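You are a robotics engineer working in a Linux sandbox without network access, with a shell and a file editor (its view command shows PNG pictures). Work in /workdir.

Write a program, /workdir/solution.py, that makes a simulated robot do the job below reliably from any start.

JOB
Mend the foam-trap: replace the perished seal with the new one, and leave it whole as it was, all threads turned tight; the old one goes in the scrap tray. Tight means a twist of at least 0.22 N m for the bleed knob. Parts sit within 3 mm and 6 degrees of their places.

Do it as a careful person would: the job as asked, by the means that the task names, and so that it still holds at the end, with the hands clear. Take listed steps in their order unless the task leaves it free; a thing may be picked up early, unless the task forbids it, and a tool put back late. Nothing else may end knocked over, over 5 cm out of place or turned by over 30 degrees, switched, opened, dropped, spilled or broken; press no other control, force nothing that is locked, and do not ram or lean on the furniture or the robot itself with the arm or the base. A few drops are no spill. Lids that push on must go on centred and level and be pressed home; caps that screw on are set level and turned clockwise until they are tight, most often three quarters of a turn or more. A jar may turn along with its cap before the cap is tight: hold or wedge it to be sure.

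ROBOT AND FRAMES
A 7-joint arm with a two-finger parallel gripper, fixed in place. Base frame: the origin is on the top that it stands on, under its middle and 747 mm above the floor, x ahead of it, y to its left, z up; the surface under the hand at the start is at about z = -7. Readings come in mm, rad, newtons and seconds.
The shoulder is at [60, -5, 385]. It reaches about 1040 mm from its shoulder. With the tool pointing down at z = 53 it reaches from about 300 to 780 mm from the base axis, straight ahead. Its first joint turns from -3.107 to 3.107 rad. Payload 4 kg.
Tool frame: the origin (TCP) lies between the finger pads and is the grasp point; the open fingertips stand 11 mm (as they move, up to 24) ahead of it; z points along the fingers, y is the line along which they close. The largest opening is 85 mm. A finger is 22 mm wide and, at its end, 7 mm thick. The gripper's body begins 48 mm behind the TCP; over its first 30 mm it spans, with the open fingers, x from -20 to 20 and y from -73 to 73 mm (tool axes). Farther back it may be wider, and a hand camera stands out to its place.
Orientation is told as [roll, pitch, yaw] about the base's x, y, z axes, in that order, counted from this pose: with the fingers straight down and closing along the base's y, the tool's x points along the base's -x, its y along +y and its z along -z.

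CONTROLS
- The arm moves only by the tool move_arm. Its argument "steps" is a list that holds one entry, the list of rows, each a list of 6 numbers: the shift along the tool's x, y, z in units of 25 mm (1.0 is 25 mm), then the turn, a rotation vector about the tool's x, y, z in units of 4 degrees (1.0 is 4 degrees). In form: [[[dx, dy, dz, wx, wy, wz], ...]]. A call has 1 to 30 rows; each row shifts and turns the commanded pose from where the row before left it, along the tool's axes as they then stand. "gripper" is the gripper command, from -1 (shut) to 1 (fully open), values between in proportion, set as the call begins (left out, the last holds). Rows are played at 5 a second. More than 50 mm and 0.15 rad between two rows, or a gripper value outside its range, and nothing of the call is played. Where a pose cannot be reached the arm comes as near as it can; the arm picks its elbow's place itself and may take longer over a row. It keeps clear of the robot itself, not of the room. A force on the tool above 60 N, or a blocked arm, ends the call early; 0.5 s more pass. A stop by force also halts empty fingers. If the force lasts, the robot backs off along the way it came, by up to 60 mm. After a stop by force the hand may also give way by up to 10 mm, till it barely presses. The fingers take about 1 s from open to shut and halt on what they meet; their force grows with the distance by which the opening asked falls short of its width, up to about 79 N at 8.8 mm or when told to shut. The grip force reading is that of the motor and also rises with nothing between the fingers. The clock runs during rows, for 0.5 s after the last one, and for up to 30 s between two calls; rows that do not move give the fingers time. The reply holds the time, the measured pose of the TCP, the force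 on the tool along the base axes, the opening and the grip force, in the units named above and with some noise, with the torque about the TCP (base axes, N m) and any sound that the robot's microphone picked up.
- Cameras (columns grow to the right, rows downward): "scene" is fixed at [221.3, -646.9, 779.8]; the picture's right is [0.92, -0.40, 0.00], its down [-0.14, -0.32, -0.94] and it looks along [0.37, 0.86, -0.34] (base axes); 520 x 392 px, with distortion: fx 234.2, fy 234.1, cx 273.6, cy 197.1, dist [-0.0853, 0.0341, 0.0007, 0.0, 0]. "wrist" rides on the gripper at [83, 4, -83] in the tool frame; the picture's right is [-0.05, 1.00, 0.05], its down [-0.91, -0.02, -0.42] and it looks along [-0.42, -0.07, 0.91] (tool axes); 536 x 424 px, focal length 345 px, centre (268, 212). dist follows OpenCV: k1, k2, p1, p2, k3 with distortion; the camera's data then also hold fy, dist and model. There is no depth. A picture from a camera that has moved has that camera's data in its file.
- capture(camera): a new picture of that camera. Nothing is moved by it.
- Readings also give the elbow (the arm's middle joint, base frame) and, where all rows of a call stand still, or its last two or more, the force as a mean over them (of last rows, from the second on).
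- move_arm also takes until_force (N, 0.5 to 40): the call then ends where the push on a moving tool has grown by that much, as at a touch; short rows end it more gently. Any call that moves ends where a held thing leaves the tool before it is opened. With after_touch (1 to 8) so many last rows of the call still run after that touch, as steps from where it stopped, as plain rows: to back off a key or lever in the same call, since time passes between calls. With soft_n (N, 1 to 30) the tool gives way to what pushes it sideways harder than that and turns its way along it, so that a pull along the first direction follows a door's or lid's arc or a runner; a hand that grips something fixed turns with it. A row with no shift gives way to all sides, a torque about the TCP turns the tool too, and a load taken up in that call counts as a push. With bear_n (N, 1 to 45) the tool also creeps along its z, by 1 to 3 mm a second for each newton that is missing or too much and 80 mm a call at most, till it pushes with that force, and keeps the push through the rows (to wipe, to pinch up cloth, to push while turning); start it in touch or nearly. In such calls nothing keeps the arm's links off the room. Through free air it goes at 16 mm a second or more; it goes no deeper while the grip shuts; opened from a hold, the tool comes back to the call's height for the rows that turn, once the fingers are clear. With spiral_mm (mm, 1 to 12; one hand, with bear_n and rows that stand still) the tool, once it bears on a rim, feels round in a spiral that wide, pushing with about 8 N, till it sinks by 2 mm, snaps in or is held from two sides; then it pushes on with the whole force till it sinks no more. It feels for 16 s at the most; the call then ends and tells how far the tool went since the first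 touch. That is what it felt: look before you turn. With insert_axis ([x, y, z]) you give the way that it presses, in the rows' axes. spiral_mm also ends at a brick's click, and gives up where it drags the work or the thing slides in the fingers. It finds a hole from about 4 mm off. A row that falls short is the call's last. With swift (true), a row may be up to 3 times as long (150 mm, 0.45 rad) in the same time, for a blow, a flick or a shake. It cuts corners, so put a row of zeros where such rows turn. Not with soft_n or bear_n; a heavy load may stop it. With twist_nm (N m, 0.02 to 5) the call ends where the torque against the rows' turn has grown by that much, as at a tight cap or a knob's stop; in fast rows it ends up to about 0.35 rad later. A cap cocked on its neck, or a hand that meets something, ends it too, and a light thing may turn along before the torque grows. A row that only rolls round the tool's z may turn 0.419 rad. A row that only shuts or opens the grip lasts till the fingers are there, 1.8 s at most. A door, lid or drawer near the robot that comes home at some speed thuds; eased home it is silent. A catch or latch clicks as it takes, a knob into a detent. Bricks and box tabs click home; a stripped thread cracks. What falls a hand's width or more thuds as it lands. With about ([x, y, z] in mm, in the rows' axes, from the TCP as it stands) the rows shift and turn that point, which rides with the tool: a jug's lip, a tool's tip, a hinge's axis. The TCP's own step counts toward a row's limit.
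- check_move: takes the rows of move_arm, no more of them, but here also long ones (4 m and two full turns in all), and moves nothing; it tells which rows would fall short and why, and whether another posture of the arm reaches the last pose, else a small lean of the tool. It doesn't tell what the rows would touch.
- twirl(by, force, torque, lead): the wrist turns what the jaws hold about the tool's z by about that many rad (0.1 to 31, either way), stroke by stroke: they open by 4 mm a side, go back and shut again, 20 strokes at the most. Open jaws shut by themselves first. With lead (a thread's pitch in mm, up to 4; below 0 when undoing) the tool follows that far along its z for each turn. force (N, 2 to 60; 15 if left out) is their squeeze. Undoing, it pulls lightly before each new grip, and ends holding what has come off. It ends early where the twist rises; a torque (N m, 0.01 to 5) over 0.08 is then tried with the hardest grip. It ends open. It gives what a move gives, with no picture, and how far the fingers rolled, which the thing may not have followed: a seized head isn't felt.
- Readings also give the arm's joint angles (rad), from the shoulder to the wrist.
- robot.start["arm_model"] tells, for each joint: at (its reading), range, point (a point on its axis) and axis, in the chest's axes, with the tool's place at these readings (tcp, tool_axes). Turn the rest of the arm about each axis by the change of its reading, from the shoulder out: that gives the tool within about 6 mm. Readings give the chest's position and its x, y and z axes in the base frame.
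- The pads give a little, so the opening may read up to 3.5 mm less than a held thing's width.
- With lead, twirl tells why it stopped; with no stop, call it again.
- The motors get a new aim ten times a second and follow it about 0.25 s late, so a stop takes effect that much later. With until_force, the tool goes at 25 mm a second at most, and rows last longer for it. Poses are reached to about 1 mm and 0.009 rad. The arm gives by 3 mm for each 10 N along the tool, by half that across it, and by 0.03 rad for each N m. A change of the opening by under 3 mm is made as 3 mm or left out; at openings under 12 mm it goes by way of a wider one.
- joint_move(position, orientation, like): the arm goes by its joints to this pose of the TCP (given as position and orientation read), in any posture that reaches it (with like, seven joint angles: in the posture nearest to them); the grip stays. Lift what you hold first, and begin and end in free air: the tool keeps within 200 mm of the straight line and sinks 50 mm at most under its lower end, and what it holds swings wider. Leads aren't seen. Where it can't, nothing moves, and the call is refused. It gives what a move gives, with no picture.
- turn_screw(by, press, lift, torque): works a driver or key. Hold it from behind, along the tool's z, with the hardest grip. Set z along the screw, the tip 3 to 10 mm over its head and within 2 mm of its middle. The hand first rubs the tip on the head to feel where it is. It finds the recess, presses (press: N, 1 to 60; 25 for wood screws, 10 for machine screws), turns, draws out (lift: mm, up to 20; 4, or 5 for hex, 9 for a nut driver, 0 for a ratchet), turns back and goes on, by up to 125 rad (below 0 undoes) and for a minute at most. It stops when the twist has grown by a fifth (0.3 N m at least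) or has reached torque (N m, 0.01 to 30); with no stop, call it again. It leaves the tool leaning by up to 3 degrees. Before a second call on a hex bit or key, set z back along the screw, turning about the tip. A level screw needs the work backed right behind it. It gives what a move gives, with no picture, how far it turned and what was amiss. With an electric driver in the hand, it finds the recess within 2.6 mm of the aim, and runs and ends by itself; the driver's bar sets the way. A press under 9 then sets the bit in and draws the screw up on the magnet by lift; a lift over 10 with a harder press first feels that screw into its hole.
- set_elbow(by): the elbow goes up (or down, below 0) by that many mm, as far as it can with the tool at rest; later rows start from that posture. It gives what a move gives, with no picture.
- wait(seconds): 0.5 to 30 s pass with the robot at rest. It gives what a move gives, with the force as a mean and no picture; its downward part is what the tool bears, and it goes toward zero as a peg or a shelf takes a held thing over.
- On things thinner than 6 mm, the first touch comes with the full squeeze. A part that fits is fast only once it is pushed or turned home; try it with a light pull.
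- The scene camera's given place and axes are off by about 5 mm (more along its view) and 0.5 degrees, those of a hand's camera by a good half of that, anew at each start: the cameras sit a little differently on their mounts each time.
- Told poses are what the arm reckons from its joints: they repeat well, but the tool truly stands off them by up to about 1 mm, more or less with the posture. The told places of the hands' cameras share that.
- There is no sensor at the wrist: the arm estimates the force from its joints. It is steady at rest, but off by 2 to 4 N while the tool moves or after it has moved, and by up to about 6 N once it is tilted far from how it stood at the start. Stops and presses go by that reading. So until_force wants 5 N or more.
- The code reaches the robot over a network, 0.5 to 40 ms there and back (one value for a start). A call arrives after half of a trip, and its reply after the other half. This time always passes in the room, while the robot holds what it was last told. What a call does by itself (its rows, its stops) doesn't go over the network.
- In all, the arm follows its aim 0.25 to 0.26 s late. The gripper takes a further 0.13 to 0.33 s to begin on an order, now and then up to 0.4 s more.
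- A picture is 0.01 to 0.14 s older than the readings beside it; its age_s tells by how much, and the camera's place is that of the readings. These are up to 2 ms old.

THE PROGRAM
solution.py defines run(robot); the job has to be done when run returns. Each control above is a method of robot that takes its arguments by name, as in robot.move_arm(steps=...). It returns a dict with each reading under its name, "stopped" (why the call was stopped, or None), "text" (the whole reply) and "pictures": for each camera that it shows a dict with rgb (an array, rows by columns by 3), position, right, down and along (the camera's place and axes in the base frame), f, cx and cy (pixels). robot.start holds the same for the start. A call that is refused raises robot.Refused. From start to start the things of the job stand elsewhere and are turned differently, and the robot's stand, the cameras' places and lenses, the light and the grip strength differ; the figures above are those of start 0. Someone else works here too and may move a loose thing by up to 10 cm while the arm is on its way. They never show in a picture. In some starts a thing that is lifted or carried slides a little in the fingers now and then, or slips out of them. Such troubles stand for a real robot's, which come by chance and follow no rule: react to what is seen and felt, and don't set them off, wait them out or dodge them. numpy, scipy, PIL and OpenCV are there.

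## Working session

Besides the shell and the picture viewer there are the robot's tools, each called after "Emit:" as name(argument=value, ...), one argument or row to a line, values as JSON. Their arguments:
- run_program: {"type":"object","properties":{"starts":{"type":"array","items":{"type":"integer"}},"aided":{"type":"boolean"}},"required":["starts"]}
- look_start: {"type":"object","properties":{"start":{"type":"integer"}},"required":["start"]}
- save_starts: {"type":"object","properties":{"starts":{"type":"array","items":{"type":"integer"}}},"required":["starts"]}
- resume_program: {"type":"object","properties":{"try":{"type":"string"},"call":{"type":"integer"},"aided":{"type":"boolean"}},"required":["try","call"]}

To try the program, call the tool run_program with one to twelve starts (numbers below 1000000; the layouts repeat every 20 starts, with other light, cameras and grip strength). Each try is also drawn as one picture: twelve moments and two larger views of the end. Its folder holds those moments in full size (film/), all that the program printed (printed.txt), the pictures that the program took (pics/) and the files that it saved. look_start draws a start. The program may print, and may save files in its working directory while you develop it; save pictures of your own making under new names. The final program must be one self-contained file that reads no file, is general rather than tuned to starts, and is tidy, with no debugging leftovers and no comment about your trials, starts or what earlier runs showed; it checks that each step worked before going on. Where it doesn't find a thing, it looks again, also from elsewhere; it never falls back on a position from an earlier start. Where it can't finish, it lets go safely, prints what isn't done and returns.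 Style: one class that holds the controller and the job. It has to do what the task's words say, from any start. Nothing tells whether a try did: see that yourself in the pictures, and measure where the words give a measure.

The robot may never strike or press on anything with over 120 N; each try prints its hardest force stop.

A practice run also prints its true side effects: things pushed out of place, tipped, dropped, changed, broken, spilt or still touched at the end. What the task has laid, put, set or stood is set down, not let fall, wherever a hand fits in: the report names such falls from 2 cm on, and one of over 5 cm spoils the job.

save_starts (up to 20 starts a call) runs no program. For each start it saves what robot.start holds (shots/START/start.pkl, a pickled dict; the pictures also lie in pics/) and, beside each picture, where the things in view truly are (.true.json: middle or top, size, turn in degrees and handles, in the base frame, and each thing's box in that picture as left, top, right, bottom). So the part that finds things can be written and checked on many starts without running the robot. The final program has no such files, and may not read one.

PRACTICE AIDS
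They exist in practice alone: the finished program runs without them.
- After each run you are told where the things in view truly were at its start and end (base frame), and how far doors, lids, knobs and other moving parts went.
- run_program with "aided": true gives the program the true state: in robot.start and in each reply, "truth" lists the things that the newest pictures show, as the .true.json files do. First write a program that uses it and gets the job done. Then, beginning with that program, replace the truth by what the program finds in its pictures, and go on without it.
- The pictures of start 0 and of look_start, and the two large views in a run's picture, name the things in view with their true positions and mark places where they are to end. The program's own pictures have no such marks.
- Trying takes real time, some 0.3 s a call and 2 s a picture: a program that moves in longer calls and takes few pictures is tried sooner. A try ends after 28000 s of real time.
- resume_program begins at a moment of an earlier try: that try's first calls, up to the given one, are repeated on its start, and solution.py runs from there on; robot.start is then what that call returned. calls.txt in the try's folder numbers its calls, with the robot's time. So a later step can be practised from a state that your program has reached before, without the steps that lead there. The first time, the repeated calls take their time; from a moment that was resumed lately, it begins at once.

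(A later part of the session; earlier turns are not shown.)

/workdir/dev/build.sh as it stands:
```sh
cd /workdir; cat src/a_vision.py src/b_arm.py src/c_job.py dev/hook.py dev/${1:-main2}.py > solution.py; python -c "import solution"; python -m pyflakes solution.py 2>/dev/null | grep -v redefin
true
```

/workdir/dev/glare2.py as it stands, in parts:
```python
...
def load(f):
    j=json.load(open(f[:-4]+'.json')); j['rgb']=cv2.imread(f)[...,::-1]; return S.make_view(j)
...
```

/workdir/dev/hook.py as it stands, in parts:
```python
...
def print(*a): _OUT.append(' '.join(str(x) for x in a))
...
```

```bash
cd /workdir && for s in 2012 3 6 17; do echo == $s; grep -E "FAKE|trying again|twirl|reach_knob|search \(" runs/054_start$s/trace.txt | sed -E 's/ q \[[^]]*\]//; s/ F \[[^]]*\]//; s/^ +//' | cut -c1-150; done
```

```text
== 2012
@41 reach_knob ({heading=1.64 lean=0.00 width=32.00 foot=[0. 0. 0.] up=[0. 0. 1.] tcp=[ 0.    0.   27.58] axis=[0. 0. 1.] makeshift=False cost=0.00}) 
#42 twirl 140.6 [30.5, 414.0, 201.1] Mz -0.02 w 47.2 0.0  EX {'fingers rolled': -13.265, 'strokes': 5}
@45 reach_knob ({heading=1.64 lean=0.00 width=32.00 foot=[0. 0. 0.] up=[0. 0. 1.] tcp=[ 0.    0.   27.58] axis=[0. 0. 1.] makeshift=False cost=0.00}) 
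#46 twirl 214.3 [30.3, 413.7, 204.4] Mz -0.08 w 46.0 0.1  EX {'fingers rolled': -13.265, 'strokes': 5}
@49 reach_knob ({heading=1.64 lean=0.00 width=32.00 foot=[0. 0. 0.] up=[0. 0. 1.] tcp=[ 0.    0.   27.58] axis=[0. 0. 1.] makeshift=False cost=0.00}) 
#50 twirl 233.1 [30.2, 414.0, 207.4] Mz -0.11 w 32.0 94.3 STOP it has come off its thread and is still held EX {'fingers rolled': -3.84, 'strokes': 2}
FAKE drop lift_clear 51
The bleed knob: it left the fingers; trying again.
@57 search (bleed knob) -> None  TRUE [ 31. 414. 175.] tilt 0
@61 reach_knob ({heading=1.64 lean=0.00 width=32.00 foot=[0. 0. 0.] up=[0. 0. 1.] tcp=[ 0.    0.   27.58] axis=[0. 0. 1.] makeshift=False cost=0.00}) 
#62 twirl 268.4 [30.7, 414.0, 203.5] Mz 0.04 w 47.2 0.1  EX {'fingers rolled': 2.007, 'strokes': 3}
#63 twirl 280.7 [31.0, 413.1, 209.2] Mz -0.1 w 31.5 94.3 STOP it has come off its thread and is still held EX {'fingers rolled': -4.887, 'strokes': 2}
FAKE drop inspect_grip 232
The bleed knob: it left the fingers; trying again.
@249 search (bleed knob) -> None  TRUE [338. 335.   1.] tilt 90
@326 reach_knob ({heading=1.64 lean=0.00 width=32.00 foot=[0. 0. 0.] up=[0. 0. 1.] tcp=[ 0.    0.   27.58] axis=[0. 0. 1.] makeshift=False}) -> 7.45 
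#327 twirl 810.7 [30.3, 413.8, 200.6] Mz -0.07 w 47.2 0.0  EX {'fingers rolled': 15.359, 'strokes': 6}
@329 reach_knob ({heading=1.64 lean=0.00 width=32.00 foot=[0. 0. 0.] up=[0. 0. 1.] tcp=[ 0.    0.   27.58] axis=[0. 0. 1.] makeshift=False}) -> 4.77 
#330 twirl 890.0 [30.6, 413.8, 198.5] Mz -0.12 w 47.2 0.9  EX {'fingers rolled': 15.027, 'strokes': 6}
@332 reach_knob ({heading=1.64 lean=0.00 width=32.00 foot=[0. 0. 0.] up=[0. 0. 1.] tcp=[ 0.    0.   27.58] axis=[0. 0. 1.] makeshift=False}) -> 2.37 
#333 twirl 965.1 [30.2, 413.8, 194.7] Mz -0.03 w 46.8 0.2 STOP the twist at the wrist rose to the torque asked for EX {'fingers rolled': 6.423, 'strok
@335 reach_knob ({heading=1.64 lean=0.00 width=32.00 foot=[0. 0. 0.] up=[0. 0. 1.] tcp=[ 0.    0.   27.58] axis=[0. 0. 1.] makeshift=False}) -> 0.85 
== 3
@41 reach_knob ({heading=0.61 lean=0.00 width=32.00 foot=[0. 0. 0.] up=[0. 0. 1.] tcp=[ 0.    0.   27.58] axis=[0. 0. 1.] makeshift=False cost=0.00}) 
#42 twirl 142.0 [439.8, 266.9, 199.8] Mz 0.0 w 47.5 0.1  EX {'fingers rolled': -13.09, 'strokes': 5}
@45 reach_knob ({heading=0.61 lean=0.00 width=32.00 foot=[0. 0. 0.] up=[0. 0. 1.] tcp=[ 0.    0.   27.58] axis=[0. 0. 1.] makeshift=False cost=0.00}) 
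#46 twirl 213.4 [440.4, 266.7, 202.8] Mz 0.02 w 47.5 0.0  EX {'fingers rolled': -13.09, 'strokes': 5}
@49 reach_knob ({heading=0.61 lean=0.00 width=32.00 foot=[0. 0. 0.] up=[0. 0. 1.] tcp=[ 0.    0.   27.58] axis=[0. 0. 1.] makeshift=False cost=0.00}) 
#50 twirl 231.1 [440.0, 266.3, 209.5] Mz -0.1 w 31.9 35.4 STOP it has come off its thread and is still held EX {'fingers rolled': -3.665, 'strokes': 2
FAKE drop lift_clear 51
The bleed knob: it left the fingers; trying again.
@57 search (bleed knob) -> None  TRUE [440. 267. 177.] tilt 0
@61 reach_knob ({heading=0.61 lean=0.00 width=32.00 foot=[0. 0. 0.] up=[0. 0. 1.] tcp=[ 0.    0.   27.58] axis=[0. 0. 1.] makeshift=False cost=0.00}) 
#62 twirl 256.6 [440.3, 266.4, 205.0] Mz 0.01 w 47.9 0.0  EX {'fingers rolled': 2.007, 'strokes': 2}
#63 twirl 269.1 [439.6, 265.7, 211.0] Mz -0.15 w 31.9 34.8 STOP it has come off its thread and is still held EX {'fingers rolled': -5.411, 'strokes': 
FAKE drop inspect_grip 255
The bleed knob: it left the fingers; trying again.
@273 search (bleed knob) -> None  TRUE [638.  86.  -3.] tilt 180
@333 reach_knob ({heading=0.61 lean=0.00 width=32.00 foot=[0. 0. 0.] up=[0. 0. 1.] tcp=[ 0.    0.   27.58] axis=[0. 0. 1.] makeshift=False}) -> 6.93 
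#334 twirl 794.4 [439.8, 266.8, 202.0] Mz -0.08 w 47.5 0.0  EX {'fingers rolled': 16.232, 'strokes': 6}
@337 reach_knob ({heading=0.61 lean=0.00 width=32.00 foot=[0. 0. 0.] up=[0. 0. 1.] tcp=[ 0.    0.   27.58] axis=[0. 0. 1.] makeshift=False}) -> 5.11 
#338 twirl 870.3 [440.3, 266.7, 199.8] Mz -0.13 w 47.1 0.1  EX {'fingers rolled': 16.232, 'strokes': 6}
@341 reach_knob ({heading=0.61 lean=0.00 width=32.00 foot=[0. 0. 0.] up=[0. 0. 1.] tcp=[ 0.    0.   27.58] axis=[0. 0. 1.] makeshift=False}) -> 1.70 
#342 twirl 919.2 [440.2, 266.6, 197.3] Mz -0.06 w 46.7 0.1 STOP the twist at the wrist rose to the torque asked for EX {'fingers rolled': 4.328, 'stro
@344 reach_knob ({heading=0.61 lean=0.00 width=32.00 foot=[0. 0. 0.] up=[0. 0. 1.] tcp=[ 0.    0.   27.58] axis=[0. 0. 1.] makeshift=False}) -> 0.61 
== 6
@41 reach_knob ({heading=-1.16 lean=0.00 width=32.00 foot=[0. 0. 0.] up=[0. 0. 1.] tcp=[-0.   -0.   27.58] axis=[0. 0. 1.] makeshift=False cost=0.38})
#42 twirl 144.8 [194.6, -307.9, 204.4] Mz -0.04 w 46.0 0.1  EX {'fingers rolled': -13.439, 'strokes': 5}
@45 reach_knob ({heading=-1.16 lean=0.00 width=32.00 foot=[0. 0. 0.] up=[0. 0. 1.] tcp=[-0.   -0.   27.58] axis=[0. 0. 1.] makeshift=False cost=0.38})
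#46 twirl 219.7 [194.7, -308.0, 206.6] Mz -0.13 w 47.1 0.0  EX {'fingers rolled': -13.439, 'strokes': 5}
@49 reach_knob ({heading=-1.16 lean=0.00 width=32.00 foot=[0. 0. 0.] up=[0. 0. 1.] tcp=[-0.   -0.   27.58] axis=[0. 0. 1.] makeshift=False cost=0.38})
#50 twirl 239.2 [194.8, -308.1, 212.8] Mz -0.27 w 31.5 96.1 STOP it has come off its thread and is still held EX {'fingers rolled': -4.014, 'strokes':
FAKE drop lift_clear 51
The bleed knob: it left the fingers; trying again.
@57 search (bleed knob) -> None  TRUE [ 194. -307.  179.] tilt 0
@61 reach_knob ({heading=-1.16 lean=0.00 width=32.00 foot=[0. 0. 0.] up=[0. 0. 1.] tcp=[-0.   -0.   27.58] axis=[0. 0. 1.] makeshift=False cost=0.00})
#62 twirl 264.0 [194.4, -307.7, 206.3] Mz -0.07 w 46.0 0.1  EX {'fingers rolled': 2.007, 'strokes': 2}
#63 twirl 276.9 [194.2, -308.2, 212.1] Mz -0.14 w 31.5 95.5 STOP it has come off its thread and is still held EX {'fingers rolled': -5.411, 'strokes':
FAKE drop inspect_grip 223
The bleed knob: it left the fingers; trying again.
@229 search (bleed knob) -> None  TRUE [ 194. -307.  179.] tilt 0
@233 reach_knob ({heading=-1.16 lean=0.00 width=32.00 foot=[0. 0. 0.] up=[0. 0. 1.] tcp=[-0.   -0.   27.58] axis=[0. 0. 1.] makeshift=False cost=0.22}
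#234 twirl 564.7 [194.7, -307.9, 207.2] Mz -0.15 w 46.7 0.2  EX {'fingers rolled': 2.007, 'strokes': 2}
#235 twirl 577.5 [194.3, -308.4, 212.9] Mz -0.17 w 31.3 95.2 STOP it has come off its thread and is still held EX {'fingers rolled': -5.411, 'strokes'
@249 reach_knob ({heading=-1.16 lean=0.00 width=32.00 foot=[0. 0. 0.] up=[0. 0. 1.] tcp=[-0.   -0.   27.58] axis=[0. 0. 1.] makeshift=False}) -> 7.22 
#250 twirl 669.0 [194.2, -307.6, 203.0] Mz -0.17 w 46.7 0.0  EX {'fingers rolled': 16.581, 'strokes': 6}
@253 reach_knob ({heading=-1.16 lean=0.00 width=32.00 foot=[0. 0. 0.] up=[0. 0. 1.] tcp=[-0.   -0.   27.58] axis=[0. 0. 1.] makeshift=False}) -> 4.52 
#254 twirl 747.1 [193.9, -308.0, 200.9] Mz -0.07 w 47.6 0.0  EX {'fingers rolled': 16.581, 'strokes': 6}
@257 reach_knob ({heading=-1.16 lean=0.00 width=32.00 foot=[0. 0. 0.] up=[0. 0. 1.] tcp=[-0.   -0.   27.58] axis=[0. 0. 1.] makeshift=False}) -> 1.05 
#258 twirl 775.0 [193.8, -307.6, 200.4] Mz -0.16 w 46.7 1.0 STOP the twist at the wrist rose to the torque asked for EX {'fingers rolled': 3.368, 'str
@260 reach_knob ({heading=-1.16 lean=0.00 width=32.00 foot=[0. 0. 0.] up=[0. 0. 1.] tcp=[-0.   -0.   27.58] axis=[0. 0. 1.] makeshift=False}) -> 0.49 
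== 17
@41 reach_knob ({heading=0.50 lean=0.00 width=32.00 foot=[0. 0. 0.] up=[0. 0. 1.] tcp=[ 0.   -0.   27.58] axis=[0. 0. 1.] makeshift=False cost=0.00}) 
#42 twirl 142.9 [429.2, 199.0, 192.9] Mz -0.08 w 47.2 0.0  EX {'fingers rolled': -13.265, 'strokes': 5}
@45 reach_knob ({heading=0.50 lean=0.00 width=32.00 foot=[0. 0. 0.] up=[0. 0. 1.] tcp=[ 0.   -0.   27.58] axis=[0. 0. 1.] makeshift=False cost=0.00}) 
#46 twirl 216.6 [429.2, 199.7, 196.1] Mz -0.24 w 47.5 0.1  EX {'fingers rolled': -13.265, 'strokes': 5}
@49 reach_knob ({heading=0.50 lean=0.00 width=32.00 foot=[0. 0. 0.] up=[0. 0. 1.] tcp=[ 0.   -0.   27.58] axis=[0. 0. 1.] makeshift=False cost=0.00}) 
#50 twirl 286.7 [429.6, 199.5, 204.6] Mz -0.25 w 32.0 47.5 STOP it has come off its thread and is still held EX {'fingers rolled': -13.265, 'strokes':
FAKE drop lift_clear 51
The bleed knob: it left the fingers; trying again.
@68 search (bleed knob) -> None  TRUE [578. 223. -10.] tilt 0
FAKE drop inspect_grip 228
The bleed knob: it left the fingers; trying again.
@234 search (bleed knob) -> None  TRUE [429. 200. 170.] tilt 0
@238 reach_knob ({heading=0.50 lean=0.00 width=32.00 foot=[0. 0. 0.] up=[0. 0. 1.] tcp=[ 0.   -0.   27.58] axis=[0. 0. 1.] makeshift=False cost=0.00})
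#239 twirl 614.0 [428.8, 200.2, 196.9] Mz -0.06 w 47.2 0.1  EX {'fingers rolled': 2.007, 'strokes': 2}
#240 twirl 626.5 [430.0, 200.5, 203.5] Mz -0.34 w 31.7 48.1 STOP it has come off its thread and is still held EX {'fingers rolled': -5.411, 'strokes':
@267 reach_knob ({heading=0.50 lean=0.00 width=32.00 foot=[0. 0. 0.] up=[0. 0. 1.] tcp=[ 0.   -0.   27.58] axis=[0. 0. 1.] makeshift=False}) -> 7.12 
#268 twirl 736.3 [429.0, 199.4, 193.9] Mz -0.33 w 47.2 0.0  EX {'fingers rolled': 16.406, 'strokes': 6}
@271 reach_knob ({heading=0.50 lean=0.00 width=32.00 foot=[0. 0. 0.] up=[0. 0. 1.] tcp=[ 0.   -0.   27.58] axis=[0. 0. 1.] makeshift=False}) -> 3.93 
#272 twirl 812.2 [429.7, 199.2, 190.4] Mz -0.42 w 47.5 0.1  EX {'fingers rolled': 16.406, 'strokes': 6}
@275 reach_knob ({heading=0.50 lean=0.00 width=32.00 foot=[0. 0. 0.] up=[0. 0. 1.] tcp=[ 0.   -0.   27.58] axis=[0. 0. 1.] makeshift=False}) -> 0.85 
#276 twirl 849.8 [428.7, 199.8, 189.3] Mz -0.18 w 47.2 0.1 STOP the twist at the wrist rose to the torque asked for EX {'fingers rolled': 4.049, 'stro
@278 reach_knob ({heading=0.50 lean=0.00 width=32.00 foot=[0. 0. 0.] up=[0. 0. 1.] tcp=[ 0.   -0.   27.58] axis=[0. 0. 1.] makeshift=False}) -> 0.20 
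```

```bash
cd /workdir && cat src/a_vision.py src/b_arm.py src/c_job.py > solution.py && python -c "import solution" && cp solution.py dev/final_v55.py && rm -rf dev/src_v55 && cp -r src dev/src_v55 && df -h /workdir | tail -1
```

```text
/dev/vda        252G  7.1G   75G   9% /
```

Emit:
run_program(
  starts=[2012,3000,3001,3002,3003,3004,3005,3006,3016,3017,3019,3012],
)

```text
start 2012: the program ran to its end; ended at 780 s after 261 calls; force stops 0; side effects: none; picture: runs/055_start2012/film.png
truly, at the start (base frame, mm): seal middle [144.0, 574.0, 2.0], turned -63.0 degrees; float middle [31.0, 414.0, 87.0], turned 57.0 degrees; sight tube middle [31.0, 414.0, 101.0], turned 57.0 degrees; top plate middle [31.0, 414.0, 159.0], turned 57.0 degrees; bleed knob middle [31.0, 414.0, 180.0], turned 160.0 degrees; perished seal middle [31.0, 414.0, 60.0], turned 57.0 degrees; scrap tray top [277.0, 664.0, 0.0], turned 12.0 degrees; leaflet middle [-287.0, 356.0, 128.0], turned 60.0 degrees
truly, at the end (base frame, mm): seal middle [31.0, 413.0, 60.0], turned -37.0 degrees; float middle [30.0, 413.0, 87.0], turned 57.0 degrees; sight tube middle [30.0, 414.0, 101.0], turned 60.0 degrees; top plate middle [30.0, 414.0, 159.0], turned 60.0 degrees; bleed knob middle [31.0, 414.0, 179.0], turned -145.0 degrees; perished seal middle [277.0, 664.0, 6.0], turned -51.0 degrees; scrap tray top [277.0, 664.0, 0.0], turned 12.0 degrees; leaflet middle [-287.0, 356.0, 128.0], turned 60.0 degrees
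The foam-trap is mended.

start 3000: the program ran to its end; ended at 874 s after 322 calls; force stops 0; side effects: none; picture: runs/055_start3000/film.png
truly, at the start (base frame, mm): seal middle [587.0, 12.0, -1.0], turned 163.0 degrees; float middle [415.0, 131.0, 84.0], turned 4.0 degrees; sight tube middle [415.0, 131.0, 98.0], turned 4.0 degrees; top plate middle [415.0, 131.0, 156.0], turned 4.0 degrees; bleed knob middle [415.0, 131.0, 176.0], turned 4.0 degrees; perished seal middle [415.0, 131.0, 57.0], turned 4.0 degrees; scrap tray top [594.0, 191.0, -3.0], turned 63.0 degrees
truly, at the end (base frame, mm): float middle [416.0, 132.0, 84.0], turned 6.0 degrees; sight tube middle [415.0, 131.0, 98.0], turned 6.0 degrees; top plate middle [416.0, 131.0, 156.0], turned 5.0 degrees; bleed knob middle [415.0, 131.0, 176.0], turned -136.0 degrees; perished seal middle [592.0, 192.0, 3.0], turned 74.0 degrees; scrap tray top [595.0, 191.0, -3.0], turned 63.0 degrees; scrap tray middle [595.0, 191.0, 5.0], turned 63.0 degrees; leaflet middle [140.0, 322.0, 125.0], turned 7.0 degrees
The sight tube: it does not go down to its seat; trying again.
The foam-trap is mended.

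start 3001: the program ran to its end; ended at 735 s after 235 calls; force stops 0; side effects: none; picture: runs/055_start3001/film.png
truly, at the start (base frame, mm): seal middle [390.0, 554.0, 2.0], turned -82.0 degrees; float middle [297.0, 369.0, 87.0], turned 39.0 degrees; sight tube middle [297.0, 369.0, 101.0], turned 39.0 degrees; top plate middle [297.0, 369.0, 159.0], turned 39.0 degrees; bleed knob middle [297.0, 369.0, 180.0], turned 90.0 degrees; perished seal middle [297.0, 369.0, 60.0], turned 39.0 degrees; scrap tray top [535.0, 475.0, 0.0], turned 9.0 degrees; scrap tray middle [535.0, 475.0, 8.0], turned 9.0 degrees
truly, at the end (base frame, mm): seal middle [296.0, 369.0, 60.0], turned -127.0 degrees; float middle [296.0, 369.0, 87.0], turned 25.0 degrees; sight tube middle [297.0, 370.0, 101.0], turned 40.0 degrees; top plate middle [297.0, 369.0, 159.0], turned 39.0 degrees; bleed knob middle [297.0, 369.0, 179.0], turned -60.0 degrees; perished seal middle [535.0, 478.0, 6.0], turned 84.0 degrees; scrap tray top [535.0, 475.0, 0.0], turned 9.0 degrees; leaflet middle [2.0, 399.0, 129.0], turned 40.0 degrees
The foam-trap is mended.

start 3002: the program ran to its end; ended at 783 s after 245 calls; force stops 0; side effects: none; picture: runs/055_start3002/film.png
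truly, at the start (base frame, mm): seal middle [495.0, 177.0, -4.0], turned 170.0 degrees; float middle [398.0, 291.0, 81.0], turned 11.0 degrees; sight tube middle [398.0, 291.0, 95.0], turned 11.0 degrees; top plate middle [398.0, 291.0, 153.0], turned 11.0 degrees; bleed knob middle [398.0, 291.0, 173.0], turned 11.0 degrees; perished seal middle [398.0, 291.0, 54.0], turned 11.0 degrees; scrap tray top [637.0, 437.0, -6.0], turned 24.0 degrees
truly, at the end (base frame, mm): float middle [398.0, 290.0, 81.0], turned 11.0 degrees; sight tube middle [398.0, 291.0, 95.0], turned 10.0 degrees; top plate middle [398.0, 291.0, 153.0], turned 10.0 degrees; bleed knob middle [398.0, 291.0, 173.0], turned -129.0 degrees; perished seal middle [636.0, 439.0, 0.0], turned 79.0 degrees; scrap tray top [638.0, 437.0, -6.0], turned 24.0 degrees
The foam-trap is mended.

start 3003: the program ran to its end; ended at 712 s after 223 calls; force stops 0; side effects: none; picture: runs/055_start3003/film.png
truly, at the start (base frame, mm): seal middle [546.0, 102.0, 3.0], turned -111.0 degrees; float middle [440.0, 267.0, 88.0], turned 12.0 degrees; sight tube middle [440.0, 267.0, 102.0], turned 12.0 degrees; top plate middle [440.0, 267.0, 160.0], turned 12.0 degrees; bleed knob middle [440.0, 267.0, 182.0], turned -144.0 degrees; scrap tray top [689.0, 307.0, 1.0], turned 171.0 degrees
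truly, at the end (base frame, mm): float middle [439.0, 267.0, 88.0], turned 12.0 degrees; sight tube middle [441.0, 268.0, 102.0], turned 12.0 degrees; top plate middle [440.0, 268.0, 160.0], turned 11.0 degrees; bleed knob middle [440.0, 267.0, 180.0], turned -130.0 degrees; perished seal middle [690.0, 307.0, 7.0], turned 61.0 degrees; scrap tray top [689.0, 307.0, 1.0], turned 171.0 degrees
The foam-trap is mended.

start 3004: the program ran to its end; ended at 769 s after 250 calls; force stops 0; side effects: none; picture: runs/055_start3004/film.png
truly, at the start (base frame, mm): seal middle [92.0, -435.0, 5.0], turned -178.0 degrees; float middle [135.0, -311.0, 90.0], turned -84.0 degrees; sight tube middle [135.0, -311.0, 104.0], turned -84.0 degrees; top plate middle [135.0, -311.0, 162.0], turned -84.0 degrees; bleed knob middle [135.0, -311.0, 182.0], turned -84.0 degrees; perished seal middle [135.0, -311.0, 63.0], turned -84.0 degrees; scrap tray top [214.0, -545.0, 3.0], turned -121.0 degrees
truly, at the end (base frame, mm): float middle [134.0, -310.0, 90.0], turned -84.0 degrees; sight tube middle [136.0, -311.0, 104.0], turned -84.0 degrees; top plate middle [135.0, -311.0, 162.0], turned -83.0 degrees; bleed knob middle [135.0, -311.0, 182.0], turned 158.0 degrees; perished seal middle [218.0, -546.0, 9.0], turned -81.0 degrees; scrap tray top [214.0, -545.0, 3.0], turned -121.0 degrees; scrap tray middle [214.0, -545.0, 12.0], turned -121.0 degrees
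The foam-trap is mended.

start 3005: the program ran to its end; ended at 736 s after 226 calls; force stops 0; side effects: none; picture: runs/055_start3005/film.png
truly, at the start (base frame, mm): seal middle [501.0, 141.0, -4.0], turned -147.0 degrees; float middle [331.0, 197.0, 81.0], turned -6.0 degrees; sight tube middle [331.0, 197.0, 95.0], turned -6.0 degrees; top plate middle [331.0, 197.0, 153.0], turned -6.0 degrees; bleed knob middle [331.0, 197.0, 175.0], turned 67.0 degrees; scrap tray top [622.0, 243.0, -6.0], turned 18.0 degrees
truly, at the end (base frame, mm): float middle [331.0, 198.0, 81.0], turned 169.0 degrees; sight tube middle [331.0, 197.0, 95.0], turned -92.0 degrees; top plate middle [331.0, 197.0, 153.0], turned -7.0 degrees; bleed knob middle [331.0, 197.0, 173.0], turned -80.0 degrees; perished seal middle [620.0, 242.0, 0.0], turned -19.0 degrees; scrap tray top [623.0, 244.0, -6.0], turned 18.0 degrees; leaflet middle [168.0, 443.0, 123.0], turned -7.0 degrees
The foam-trap is mended.

start 3006: the program ran to its end; ended at 706 s after 239 calls; force stops 0; side effects: none; picture: runs/055_start3006/film.png
truly, at the start (base frame, mm): seal middle [265.0, -503.0, 6.0], turned -172.0 degrees; float middle [194.0, -307.0, 91.0], turned -89.0 degrees; sight tube middle [194.0, -307.0, 105.0], turned -89.0 degrees; top plate middle [194.0, -307.0, 163.0], turned -89.0 degrees; bleed knob middle [194.0, -307.0, 184.0], turned 38.0 degrees; scrap tray top [151.0, -544.0, 4.0], turned 81.0 degrees; leaflet middle [406.0, 19.0, 132.0], turned -108.0 degrees
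truly, at the end (base frame, mm): float middle [193.0, -308.0, 91.0], turned -102.0 degrees; sight tube middle [194.0, -308.0, 105.0], turned -94.0 degrees; top plate middle [194.0, -308.0, 163.0], turned -62.0 degrees; bleed knob middle [194.0, -307.0, 183.0], turned 110.0 degrees; perished seal middle [155.0, -545.0, 10.0], turned -89.0 degrees; scrap tray top [151.0, -544.0, 4.0], turned 81.0 degrees; scrap tray middle [151.0, -544.0, 12.0], turned 81.0 degrees
The foam-trap is mended.

start 3016: the program ran to its end; ended at 718 s after 242 calls; force stops 0; side effects: none; picture: runs/055_start3016/film.png
truly, at the start (base frame, mm): seal middle [623.0, 261.0, 5.0], turned -161.0 degrees; float middle [374.0, 166.0, 90.0], turned 13.0 degrees; sight tube middle [374.0, 166.0, 104.0], turned 13.0 degrees; top plate middle [374.0, 166.0, 162.0], turned 13.0 degrees; bleed knob middle [374.0, 166.0, 184.0], turned -136.0 degrees; perished seal middle [374.0, 166.0, 63.0], turned 13.0 degrees; scrap tray top [710.0, 167.0, 3.0], turned -2.0 degrees; leaflet middle [14.0, 344.0, 131.0], turned -5.0 degrees
truly, at the end (base frame, mm): seal middle [374.0, 166.0, 63.0], turned -172.0 degrees; float middle [373.0, 166.0, 90.0], turned 12.0 degrees; sight tube middle [375.0, 167.0, 104.0], turned 14.0 degrees; top plate middle [374.0, 166.0, 162.0], turned 14.0 degrees; bleed knob middle [374.0, 166.0, 182.0], turned -79.0 degrees; perished seal middle [709.0, 171.0, 9.0], turned 13.0 degrees; scrap tray top [711.0, 168.0, 3.0], turned -2.0 degrees
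The foam-trap is mended.

start 3017: the program ran to its end; ended at 756 s after 227 calls; force stops 0; side effects: none; picture: runs/055_start3017/film.png
truly, at the start (base frame, mm): seal middle [582.0, 299.0, -4.0], turned -172.0 degrees; float middle [429.0, 200.0, 81.0], turned 6.0 degrees; sight tube middle [429.0, 200.0, 95.0], turned 6.0 degrees; top plate middle [429.0, 200.0, 153.0], turned 6.0 degrees; bleed knob middle [429.0, 200.0, 173.0], turned 6.0 degrees; perished seal middle [429.0, 200.0, 54.0], turned 6.0 degrees; scrap tray top [701.0, 164.0, -6.0], turned -29.0 degrees
truly, at the end (base frame, mm): float middle [429.0, 201.0, 81.0], turned -22.0 degrees; sight tube middle [429.0, 199.0, 95.0], turned 7.0 degrees; top plate middle [429.0, 199.0, 153.0], turned 7.0 degrees; bleed knob middle [429.0, 200.0, 173.0], turned 18.0 degrees; perished seal middle [700.0, 166.0, 0.0], turned 36.0 degrees; scrap tray top [702.0, 164.0, -6.0], turned -29.0 degrees
The foam-trap is mended.

start 3019: the program ran to its end; ended at 768 s after 242 calls; force stops 0; side effects: none; picture: runs/055_start3019/film.png
truly, at the start (base frame, mm): seal middle [562.0, 9.0, 4.0], turned 43.0 degrees; float middle [584.0, 176.0, 89.0], turned -134.0 degrees; sight tube middle [584.0, 176.0, 103.0], turned -134.0 degrees; top plate middle [584.0, 176.0, 161.0], turned -134.0 degrees; bleed knob middle [584.0, 176.0, 181.0], turned -134.0 degrees; perished seal middle [584.0, 176.0, 62.0], turned -134.0 degrees; scrap tray top [410.0, 89.0, 2.0], turned -139.0 degrees
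truly, at the end (base frame, mm): float middle [585.0, 176.0, 89.0], turned 139.0 degrees; sight tube middle [584.0, 176.0, 103.0], turned -133.0 degrees; top plate middle [584.0, 177.0, 161.0], turned -134.0 degrees; bleed knob middle [584.0, 176.0, 181.0], turned 54.0 degrees; perished seal middle [412.0, 88.0, 8.0], turned 178.0 degrees; scrap tray top [411.0, 89.0, 2.0], turned -139.0 degrees; scrap tray middle [411.0, 89.0, 11.0], turned -139.0 degrees
The foam-trap is mended.

start 3012: the program ran to its end; ended at 930 s after 319 calls; force stops 0; side effects: none; picture: runs/055_start3012/film.png
truly, at the start (base frame, mm): seal middle [144.0, 574.0, 2.0], turned -63.0 degrees; float middle [31.0, 414.0, 87.0], turned 57.0 degrees; sight tube middle [31.0, 414.0, 101.0], turned 57.0 degrees; top plate middle [31.0, 414.0, 159.0], turned 57.0 degrees; bleed knob middle [31.0, 414.0, 180.0], turned 160.0 degrees; perished seal middle [31.0, 414.0, 60.0], turned 57.0 degrees; scrap tray top [277.0, 664.0, 0.0], turned 12.0 degrees
truly, at the end (base frame, mm): seal middle [30.0, 414.0, 60.0], turned -36.0 degrees; float middle [31.0, 414.0, 87.0], turned 46.0 degrees; sight tube middle [31.0, 414.0, 101.0], turned -84.0 degrees; top plate middle [31.0, 414.0, 159.0], turned 60.0 degrees; bleed knob middle [31.0, 414.0, 179.0], turned -146.0 degrees; perished seal middle [274.0, 668.0, 6.0], turned -51.0 degrees; scrap tray top [277.0, 665.0, 0.0], turned 12.0 degrees; leaflet middle [-287.0, 356.0, 128.0], turned 60.0 degrees
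The sight tube: it left the fingers; trying again.
The foam-trap is mended.
```

Emit:
run_program(
  starts=[50007,50008,50009,50010,50011,50013,50014,50015,50018,50000,50004,50006],
)

```text
start 50007: the program ran to its end; ended at 765 s after 228 calls; force stops 0; side effects: none; picture: runs/056_start50007/film.png
truly, at the start (base frame, mm): seal middle [535.0, 301.0, -1.0], turned 42.0 degrees; float middle [399.0, 179.0, 84.0], turned 9.0 degrees; sight tube middle [399.0, 179.0, 98.0], turned 9.0 degrees; top plate middle [399.0, 179.0, 156.0], turned 9.0 degrees; bleed knob middle [399.0, 179.0, 176.0], turned 9.0 degrees; perished seal middle [399.0, 179.0, 57.0], turned 9.0 degrees; scrap tray top [642.0, 260.0, -3.0], turned -71.0 degrees
truly, at the end (base frame, mm): float middle [400.0, 180.0, 84.0], turned 9.0 degrees; sight tube middle [399.0, 179.0, 98.0], turned 9.0 degrees; top plate middle [400.0, 179.0, 156.0], turned 103.0 degrees; bleed knob middle [399.0, 179.0, 176.0], turned -122.0 degrees; perished seal middle [642.0, 261.0, 3.0], turned 48.0 degrees; scrap tray top [643.0, 260.0, -3.0], turned -71.0 degrees
The foam-trap is mended.

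start 50008: the program ran to its end; ended at 748 s after 223 calls; force stops 0; side effects: none; picture: runs/056_start50008/film.png
truly, at the start (base frame, mm): seal middle [-10.0, -534.0, 4.0], turned 32.0 degrees; float middle [132.0, -331.0, 89.0], turned -94.0 degrees; sight tube middle [132.0, -331.0, 103.0], turned -94.0 degrees; top plate middle [132.0, -331.0, 161.0], turned -94.0 degrees; bleed knob middle [132.0, -331.0, 181.0], turned -94.0 degrees; perished seal middle [132.0, -331.0, 62.0], turned -94.0 degrees; scrap tray top [156.0, -657.0, 2.0], turned -123.0 degrees
truly, at the end (base frame, mm): float middle [133.0, -332.0, 89.0], turned -95.0 degrees; sight tube middle [132.0, -332.0, 103.0], turned -95.0 degrees; top plate middle [132.0, -332.0, 161.0], turned -94.0 degrees; bleed knob middle [132.0, -331.0, 181.0], turned 160.0 degrees; perished seal middle [159.0, -657.0, 8.0], turned -56.0 degrees; scrap tray top [156.0, -658.0, 2.0], turned -123.0 degrees
The foam-trap is mended.

start 50009: the program ran to its end; ended at 758 s after 223 calls; force stops 0; side effects: none; picture: runs/056_start50009/film.png
truly, at the start (base frame, mm): seal middle [671.0, -25.0, -2.0], turned 150.0 degrees; float middle [442.0, 81.0, 83.0], turned -11.0 degrees; sight tube middle [442.0, 81.0, 97.0], turned -11.0 degrees; top plate middle [442.0, 81.0, 155.0], turned -11.0 degrees; bleed knob middle [442.0, 81.0, 174.0], turned -11.0 degrees; perished seal middle [442.0, 81.0, 56.0], turned -11.0 degrees; scrap tray top [633.0, 110.0, -4.0], turned 127.0 degrees; leaflet middle [205.0, 301.0, 124.0], turned -9.0 degrees
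truly, at the end (base frame, mm): seal middle [442.0, 81.0, 56.0], turned 136.0 degrees; float middle [443.0, 81.0, 83.0], turned -8.0 degrees; sight tube middle [442.0, 81.0, 97.0], turned -11.0 degrees; top plate middle [442.0, 81.0, 155.0], turned -11.0 degrees; bleed knob middle [442.0, 81.0, 175.0], turned -133.0 degrees; perished seal middle [634.0, 112.0, 2.0], turned 3.0 degrees; scrap tray top [633.0, 110.0, -4.0], turned 127.0 degrees; scrap tray middle [633.0, 110.0, 4.0], turned 127.0 degrees; leaflet middle [205.0, 301.0, 124.0], turned -9.0 degrees
The foam-trap is mended.

start 50010: the program ran to its end; ended at 735 s after 229 calls; force stops 0; side effects: none; picture: runs/056_start50010/film.png
truly, at the start (base frame, mm): seal middle [567.0, -94.0, 0.0], turned -70.0 degrees; float middle [483.0, 45.0, 85.0], turned -7.0 degrees; sight tube middle [483.0, 45.0, 99.0], turned -7.0 degrees; top plate middle [483.0, 45.0, 157.0], turned -7.0 degrees; bleed knob middle [483.0, 45.0, 177.0], turned 122.0 degrees; perished seal middle [483.0, 45.0, 58.0], turned -7.0 degrees; scrap tray top [782.0, -43.0, -2.0], turned 23.0 degrees
truly, at the end (base frame, mm): seal middle [483.0, 46.0, 58.0], turned -53.0 degrees; float middle [483.0, 46.0, 85.0], turned -22.0 degrees; sight tube middle [484.0, 45.0, 99.0], turned -7.0 degrees; top plate middle [484.0, 45.0, 157.0], turned -7.0 degrees; bleed knob middle [483.0, 45.0, 177.0], turned 157.0 degrees; perished seal middle [782.0, -41.0, 4.0], turned 55.0 degrees; scrap tray top [783.0, -43.0, -2.0], turned 23.0 degrees
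The foam-trap is mended.

start 50011: the program ran to its end; ended at 658 s after 303 calls; force stops 0; side effects: none; picture: runs/056_start50011/film.png
truly, at the start (base frame, mm): seal middle [566.0, 222.0, -2.0], turned -99.0 degrees; float middle [413.0, 346.0, 83.0], turned 12.0 degrees; sight tube middle [413.0, 346.0, 97.0], turned 12.0 degrees; top plate middle [413.0, 346.0, 155.0], turned 12.0 degrees; bleed knob middle [413.0, 346.0, 176.0], turned -164.0 degrees; perished seal middle [413.0, 346.0, 56.0], turned 12.0 degrees; scrap tray top [626.0, 398.0, -4.0], turned 6.0 degrees; leaflet middle [205.0, 484.0, 125.0], turned 18.0 degrees
truly, at the end (base frame, mm): seal middle [543.0, 218.0, -2.0], turned -74.0 degrees; float middle [422.0, 177.0, 13.0], turned -6.0 degrees; sight tube middle [643.0, 207.0, 47.0], turned -13.0 degrees; top plate middle [583.0, 106.0, 1.0], turned -21.0 degrees; bleed knob middle [472.0, 127.0, 3.0], turned -153.0 degrees; perished seal middle [624.0, 398.0, 2.0], turned -53.0 degrees; scrap tray top [626.0, 398.0, -4.0], turned 6.0 degrees; scrap tray middle [626.0, 398.0, 5.0], turned 6.0 degrees
Stopped: the new seal could not be picked up.
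Not done: new seal fitted, float fitted, sight tube fitted, top plate fitted, bleed knob screwed tight

start 50013: the program ran to its end; ended at 819 s after 252 calls; force stops 0; side effects: none; picture: runs/056_start50013/film.png
truly, at the start (base frame, mm): seal middle [494.0, 362.0, -3.0], turned -137.0 degrees; float middle [354.0, 291.0, 82.0], turned 10.0 degrees; sight tube middle [354.0, 291.0, 96.0], turned 10.0 degrees; top plate middle [354.0, 291.0, 154.0], turned 10.0 degrees; bleed knob middle [354.0, 291.0, 174.0], turned 142.0 degrees; perished seal middle [354.0, 291.0, 55.0], turned 10.0 degrees; scrap tray top [538.0, 204.0, -5.0], turned -164.0 degrees
truly, at the end (base frame, mm): float middle [353.0, 289.0, 82.0], turned 10.0 degrees; sight tube middle [354.0, 290.0, 96.0], turned 11.0 degrees; top plate middle [353.0, 291.0, 154.0], turned 11.0 degrees; bleed knob middle [354.0, 291.0, 174.0], turned -156.0 degrees; perished seal middle [536.0, 206.0, 1.0], turned 3.0 degrees; scrap tray top [538.0, 204.0, -5.0], turned -164.0 degrees; scrap tray middle [538.0, 204.0, 4.0], turned -164.0 degrees
The sight tube: it left the fingers; trying again.
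The foam-trap is mended.

start 50014: the program ran to its end; ended at 798 s after 267 calls; force stops 0; side effects: none; picture: runs/056_start50014/film.png
truly, at the start (base frame, mm): seal middle [594.0, 129.0, 3.0], turned 1.0 degrees; float middle [426.0, 190.0, 88.0], turned -8.0 degrees; sight tube middle [426.0, 190.0, 102.0], turned -8.0 degrees; top plate middle [426.0, 190.0, 160.0], turned -8.0 degrees; bleed knob middle [426.0, 190.0, 182.0], turned -9.0 degrees; perished seal middle [426.0, 190.0, 61.0], turned -8.0 degrees; scrap tray top [756.0, 115.0, 1.0], turned -13.0 degrees; leaflet middle [126.0, 445.0, 130.0], turned -5.0 degrees
truly, at the end (base frame, mm): seal middle [427.0, 189.0, 61.0], turned 54.0 degrees; float middle [426.0, 190.0, 88.0], turned 21.0 degrees; sight tube middle [427.0, 190.0, 102.0], turned -8.0 degrees; top plate middle [427.0, 190.0, 160.0], turned -7.0 degrees; bleed knob middle [426.0, 190.0, 180.0], turned -59.0 degrees; perished seal middle [754.0, 119.0, 7.0], turned 45.0 degrees; scrap tray top [756.0, 115.0, 1.0], turned -13.0 degrees
The new seal: the fingers missed it; trying again.
The foam-trap is mended.

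start 50015: the program ran to its end; ended at 775 s after 246 calls; force stops 0; side effects: none; picture: runs/056_start50015/film.png
truly, at the start (base frame, mm): seal middle [425.0, 69.0, -1.0], turned 97.0 degrees; float middle [350.0, 210.0, 84.0], turned -4.0 degrees; sight tube middle [350.0, 210.0, 98.0], turned -4.0 degrees; top plate middle [350.0, 210.0, 156.0], turned -4.0 degrees; bleed knob middle [350.0, 210.0, 176.0], turned -4.0 degrees; scrap tray top [624.0, 61.0, -3.0], turned -36.0 degrees; scrap tray middle [624.0, 61.0, 5.0], turned -36.0 degrees
truly, at the end (base frame, mm): float middle [350.0, 210.0, 84.0], turned -11.0 degrees; sight tube middle [350.0, 210.0, 98.0], turned -5.0 degrees; top plate middle [350.0, 210.0, 156.0], turned -4.0 degrees; bleed knob middle [350.0, 210.0, 176.0], turned -133.0 degrees; perished seal middle [623.0, 62.0, 3.0], turned -105.0 degrees; scrap tray top [624.0, 61.0, -3.0], turned -36.0 degrees; leaflet middle [154.0, 433.0, 125.0], turned 3.0 degrees
The foam-trap is mended.

start 50018: the program ran to its end; ended at 702 s after 230 calls; force stops 0; side effects: none; picture: runs/056_start50018/film.png
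truly, at the start (base frame, mm): seal middle [257.0, 453.0, -1.0], turned -63.0 degrees; float middle [270.0, 569.0, 84.0], turned -84.0 degrees; sight tube middle [270.0, 569.0, 98.0], turned -84.0 degrees; top plate middle [270.0, 569.0, 156.0], turned -84.0 degrees; bleed knob middle [270.0, 569.0, 178.0], turned -5.0 degrees; perished seal middle [270.0, 569.0, 57.0], turned -84.0 degrees; scrap tray top [290.0, 331.0, -3.0], turned 10.0 degrees
truly, at the end (base frame, mm): seal middle [269.0, 569.0, 57.0], turned -32.0 degrees; float middle [269.0, 570.0, 84.0], turned -126.0 degrees; sight tube middle [270.0, 568.0, 98.0], turned -84.0 degrees; top plate middle [270.0, 568.0, 156.0], turned -83.0 degrees; bleed knob middle [270.0, 569.0, 176.0], turned 148.0 degrees; perished seal middle [289.0, 333.0, 3.0], turned -126.0 degrees; scrap tray top [290.0, 332.0, -3.0], turned 10.0 degrees; scrap tray middle [290.0, 332.0, 6.0], turned 10.0 degrees
The foam-trap is mended.

start 50000: the program ran to its end; ended at 794 s after 259 calls; force stops 0; side effects: none; picture: runs/056_start50000/film.png
truly, at the start (base frame, mm): seal middle [587.0, 12.0, -1.0], turned 163.0 degrees; float middle [415.0, 131.0, 84.0], turned 4.0 degrees; sight tube middle [415.0, 131.0, 98.0], turned 4.0 degrees; top plate middle [415.0, 131.0, 156.0], turned 4.0 degrees; bleed knob middle [415.0, 131.0, 176.0], turned 4.0 degrees; perished seal middle [415.0, 131.0, 57.0], turned 4.0 degrees; scrap tray top [594.0, 191.0, -3.0], turned 63.0 degrees; leaflet middle [140.0, 322.0, 125.0], turned 7.0 degrees
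truly, at the end (base frame, mm): seal middle [416.0, 132.0, 57.0], turned -164.0 degrees; float middle [414.0, 132.0, 84.0], turned 4.0 degrees; sight tube middle [416.0, 131.0, 98.0], turned 4.0 degrees; top plate middle [416.0, 131.0, 156.0], turned 4.0 degrees; bleed knob middle [415.0, 131.0, 176.0], turned -125.0 degrees; perished seal middle [595.0, 191.0, 3.0], turned 2.0 degrees; scrap tray top [595.0, 191.0, -3.0], turned 63.0 degrees; scrap tray middle [595.0, 191.0, 5.0], turned 63.0 degrees; leaflet middle [140.0, 322.0, 125.0], turned 7.0 degrees
The foam-trap is mended.

start 50004: the program ran to its end; ended at 778 s after 225 calls; force stops 0; side effects: none; picture: runs/056_start50004/film.png
truly, at the start (base frame, mm): seal middle [92.0, -435.0, 5.0], turned -178.0 degrees; float middle [135.0, -311.0, 90.0], turned -84.0 degrees; sight tube middle [135.0, -311.0, 104.0], turned -84.0 degrees; top plate middle [135.0, -311.0, 162.0], turned -84.0 degrees; bleed knob middle [135.0, -311.0, 182.0], turned -84.0 degrees; perished seal middle [135.0, -311.0, 63.0], turned -84.0 degrees; scrap tray top [214.0, -545.0, 3.0], turned -121.0 degrees
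truly, at the end (base frame, mm): seal middle [136.0, -311.0, 63.0], turned -168.0 degrees; float middle [135.0, -311.0, 90.0], turned -84.0 degrees; sight tube middle [135.0, -312.0, 104.0], turned -84.0 degrees; top plate middle [136.0, -311.0, 162.0], turned -87.0 degrees; bleed knob middle [135.0, -311.0, 182.0], turned -172.0 degrees; perished seal middle [217.0, -543.0, 9.0], turned -81.0 degrees; scrap tray top [214.0, -545.0, 3.0], turned -121.0 degrees; scrap tray middle [214.0, -545.0, 12.0], turned -121.0 degrees
The foam-trap is mended.

start 50006: the program ran to its end; ended at 724 s after 231 calls; force stops 0; side effects: none; picture: runs/056_start50006/film.png
truly, at the start (base frame, mm): seal middle [265.0, -503.0, 6.0], turned -172.0 degrees; float middle [194.0, -307.0, 91.0], turned -89.0 degrees; sight tube middle [194.0, -307.0, 105.0], turned -89.0 degrees; top plate middle [194.0, -307.0, 163.0], turned -89.0 degrees; bleed knob middle [194.0, -307.0, 184.0], turned 38.0 degrees; perished seal middle [194.0, -307.0, 64.0], turned -89.0 degrees; scrap tray top [151.0, -543.0, 4.0], turned 81.0 degrees; scrap tray middle [151.0, -543.0, 12.0], turned 81.0 degrees
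truly, at the end (base frame, mm): float middle [194.0, -307.0, 91.0], turned -104.0 degrees; sight tube middle [194.0, -308.0, 105.0], turned -89.0 degrees; top plate middle [194.0, -308.0, 163.0], turned -90.0 degrees; bleed knob middle [194.0, -307.0, 183.0], turned 115.0 degrees; scrap tray middle [152.0, -544.0, 12.0], turned 81.0 degrees
The foam-trap is mended.
```

```bash
cd /workdir && python - <<'E'
import glob,cv2,json,numpy as np
run='runs/056_start50011'
calls=[l.split() for l in open(run+'/calls.txt')]
caps=[int(c[0]) for c in calls if c[-1]=='capture']
fs=sorted(f for f in glob.glob(run+'/pics/*.png') if not f.split('/')[-1].startswith('000'))
for k,(c,f) in enumerate(zip(caps,fs)):
    if k>=18: j=json.load(open(f[:-4]+'.json')); print(k,c,calls[c-1][1],f[-13:],np.round(j['position']),np.round(j['along'],2))
ims=[]
for k in range(18,38):
    im=cv2.resize(cv2.imread(fs[k]),(335,265),interpolation=cv2.INTER_AREA); cv2.putText(im,'%d #%d'%(k,caps[k]),(3,14),0,0.5,(255,255,255),1); ims.append(im)
cv2.imwrite('dev/t2.png',np.vstack([np.hstack(ims[i:i+5]) for i in range(0,20,5)]))
E
```

```text
18 57 283.3 072_wrist.png [554. 148. 142.] [-0.49 -0.12 -0.86]
19 72 311.0 088_wrist.png [665. 118. 134.] [-0.5  -0.07 -0.86]
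20 88 340.0 106_wrist.png [723. 230. 227.] [-0.49 -0.14 -0.86]
21 103 375.0 123_wrist.png [397. 185. 192.] [ 0.03 -0.03 -1.  ]
22 117 401.3 138_wrist.png [612. 425. 179.] [-0.   -0.04 -1.  ]
23 121 409.4 143_wrist.png [613. 425. 166.] [-0.01 -0.05 -1.  ]
24 127 423.5 149_wrist.png [500. 114.  72.] [ 0.48  0.77 -0.42]
25 137 439.4 160_wrist.png [538.  90.  72.] [ 0.03  0.91 -0.42]
26 142 443.2 165_wrist.png [538.  90.  94.] [ 0.03  0.91 -0.42]
27 152 459.3 176_wrist.png [538.  90.  71.] [ 0.04  0.91 -0.42]
28 157 463.1 181_wrist.png [539.  90.  95.] [ 0.03  0.91 -0.42]
29 167 478.8 191_wrist.png [538.  90.  71.] [ 0.03  0.91 -0.42]
30 172 482.6 197_wrist.png [539.  91.  94.] [ 0.03  0.91 -0.42]
31 182 498.5 207_wrist.png [539.  90.  71.] [ 0.03  0.91 -0.42]
32 187 502.3 212_wrist.png [539.  90.  94.] [ 0.03  0.91 -0.42]
33 197 518.2 223_wrist.png [537.  90.  71.] [ 0.04  0.91 -0.42]
34 202 521.9 228_wrist.png [540.  92.  94.] [ 0.03  0.91 -0.42]
35 212 537.4 239_wrist.png [537.  90.  72.] [ 0.04  0.91 -0.42]
36 217 541.3 244_wrist.png [539.  92.  95.] [ 0.03  0.91 -0.42]
37 227 556.8 254_wrist.png [538.  90.  71.] [ 0.04  0.91 -0.42]
38 232 560.8 259_wrist.png [539.  92.  94.] [ 0.03  0.91 -0.42]
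39 242 576.9 270_wrist.png [538.  90.  71.] [ 0.04  0.91 -0.42]
40 247 580.7 275_wrist.png [539.  90.  94.] [ 0.03  0.91 -0.42]
41 257 596.4 286_wrist.png [537.  90.  72.] [ 0.04  0.91 -0.42]
42 262 600.2 291_wrist.png [539.  91.  93.] [ 0.03  0.91 -0.42]
43 272 615.7 301_wrist.png [538.  90.  70.] [ 0.04  0.91 -0.42]
44 277 619.7 306_wrist.png [540.  91.  95.] [ 0.03  0.91 -0.42]
45 287 635.5 317_wrist.png [537.  91.  72.] [ 0.04  0.9  -0.42]
46 292 639.3 322_wrist.png [539.  91.  94.] [ 0.03  0.91 -0.42]
47 302 655.3 332_wrist.png [538.  90.  72.] [ 0.04  0.91 -0.42]
```

View /workdir/dev/t2.png

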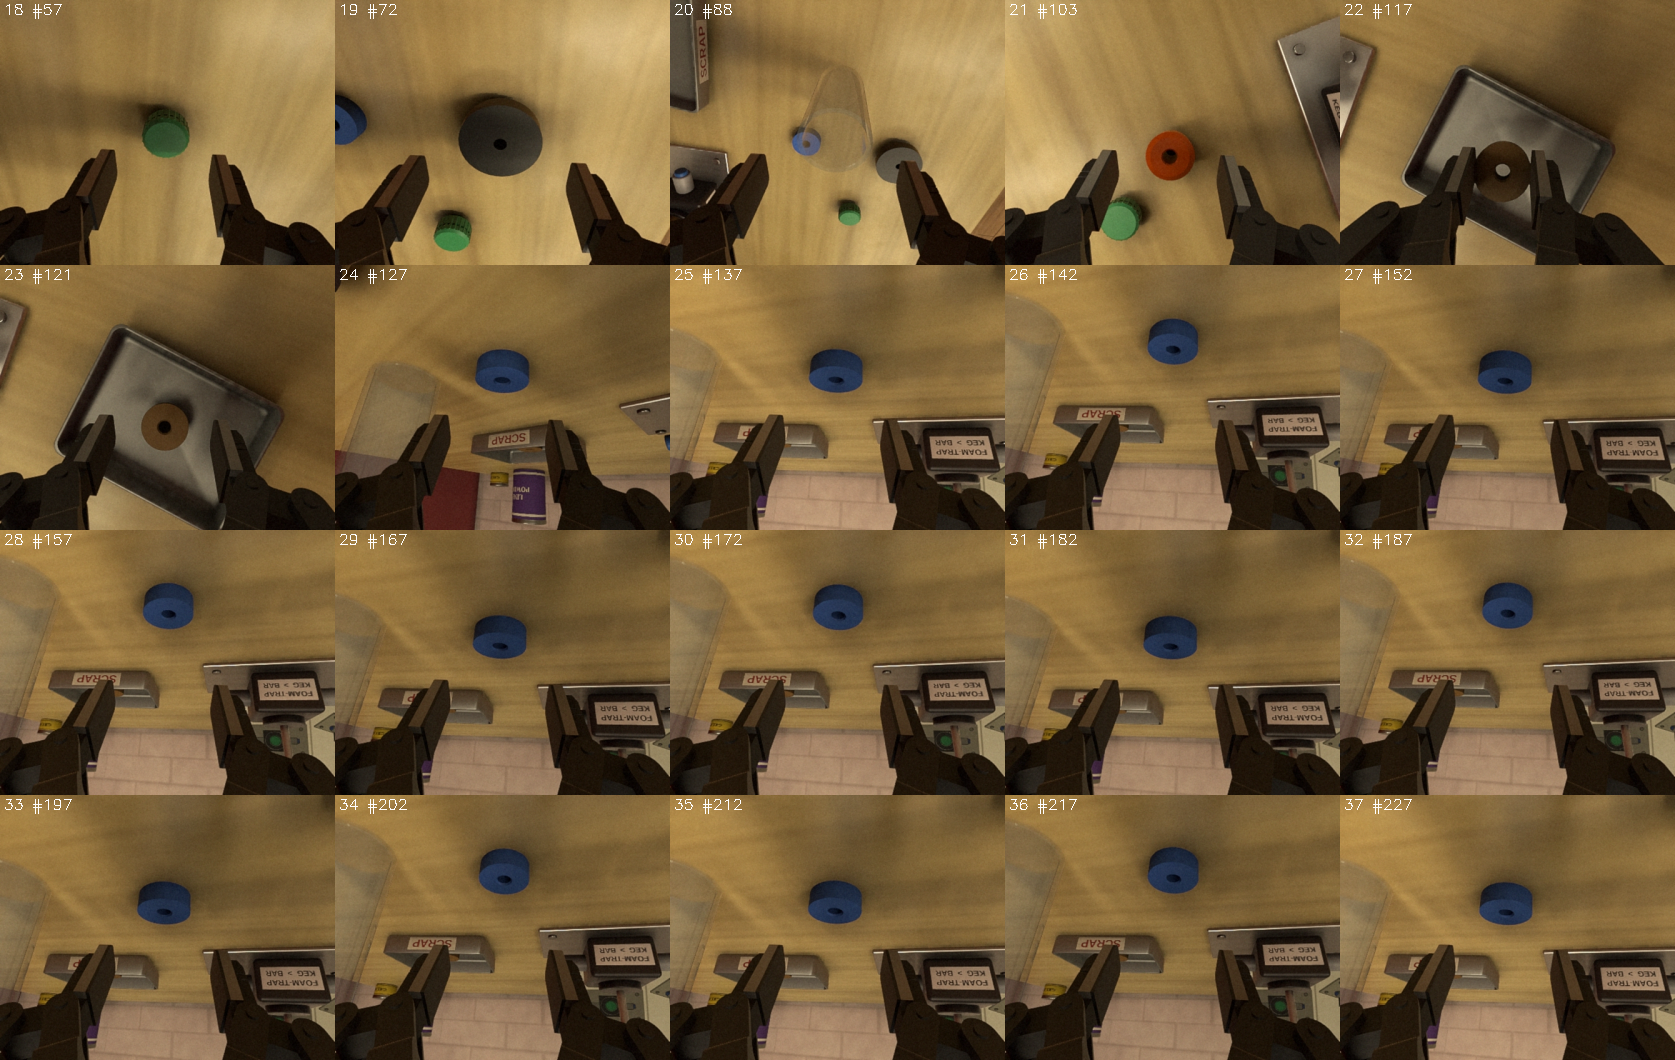

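```bash
cd /workdir && sh dev/build.sh main2; cat dev/snap.py | head -30
```

```text
import sys,pickle,zlib,base64
d=pickle.load(open(sys.argv[1]+'/snap.pkl','rb'))
if len(sys.argv)<3: print(list(d))
else: open('solution.py','a').write('_BLOB=%r\n'%base64.b64encode(zlib.compress(d[int(sys.argv[2])],9)))
```

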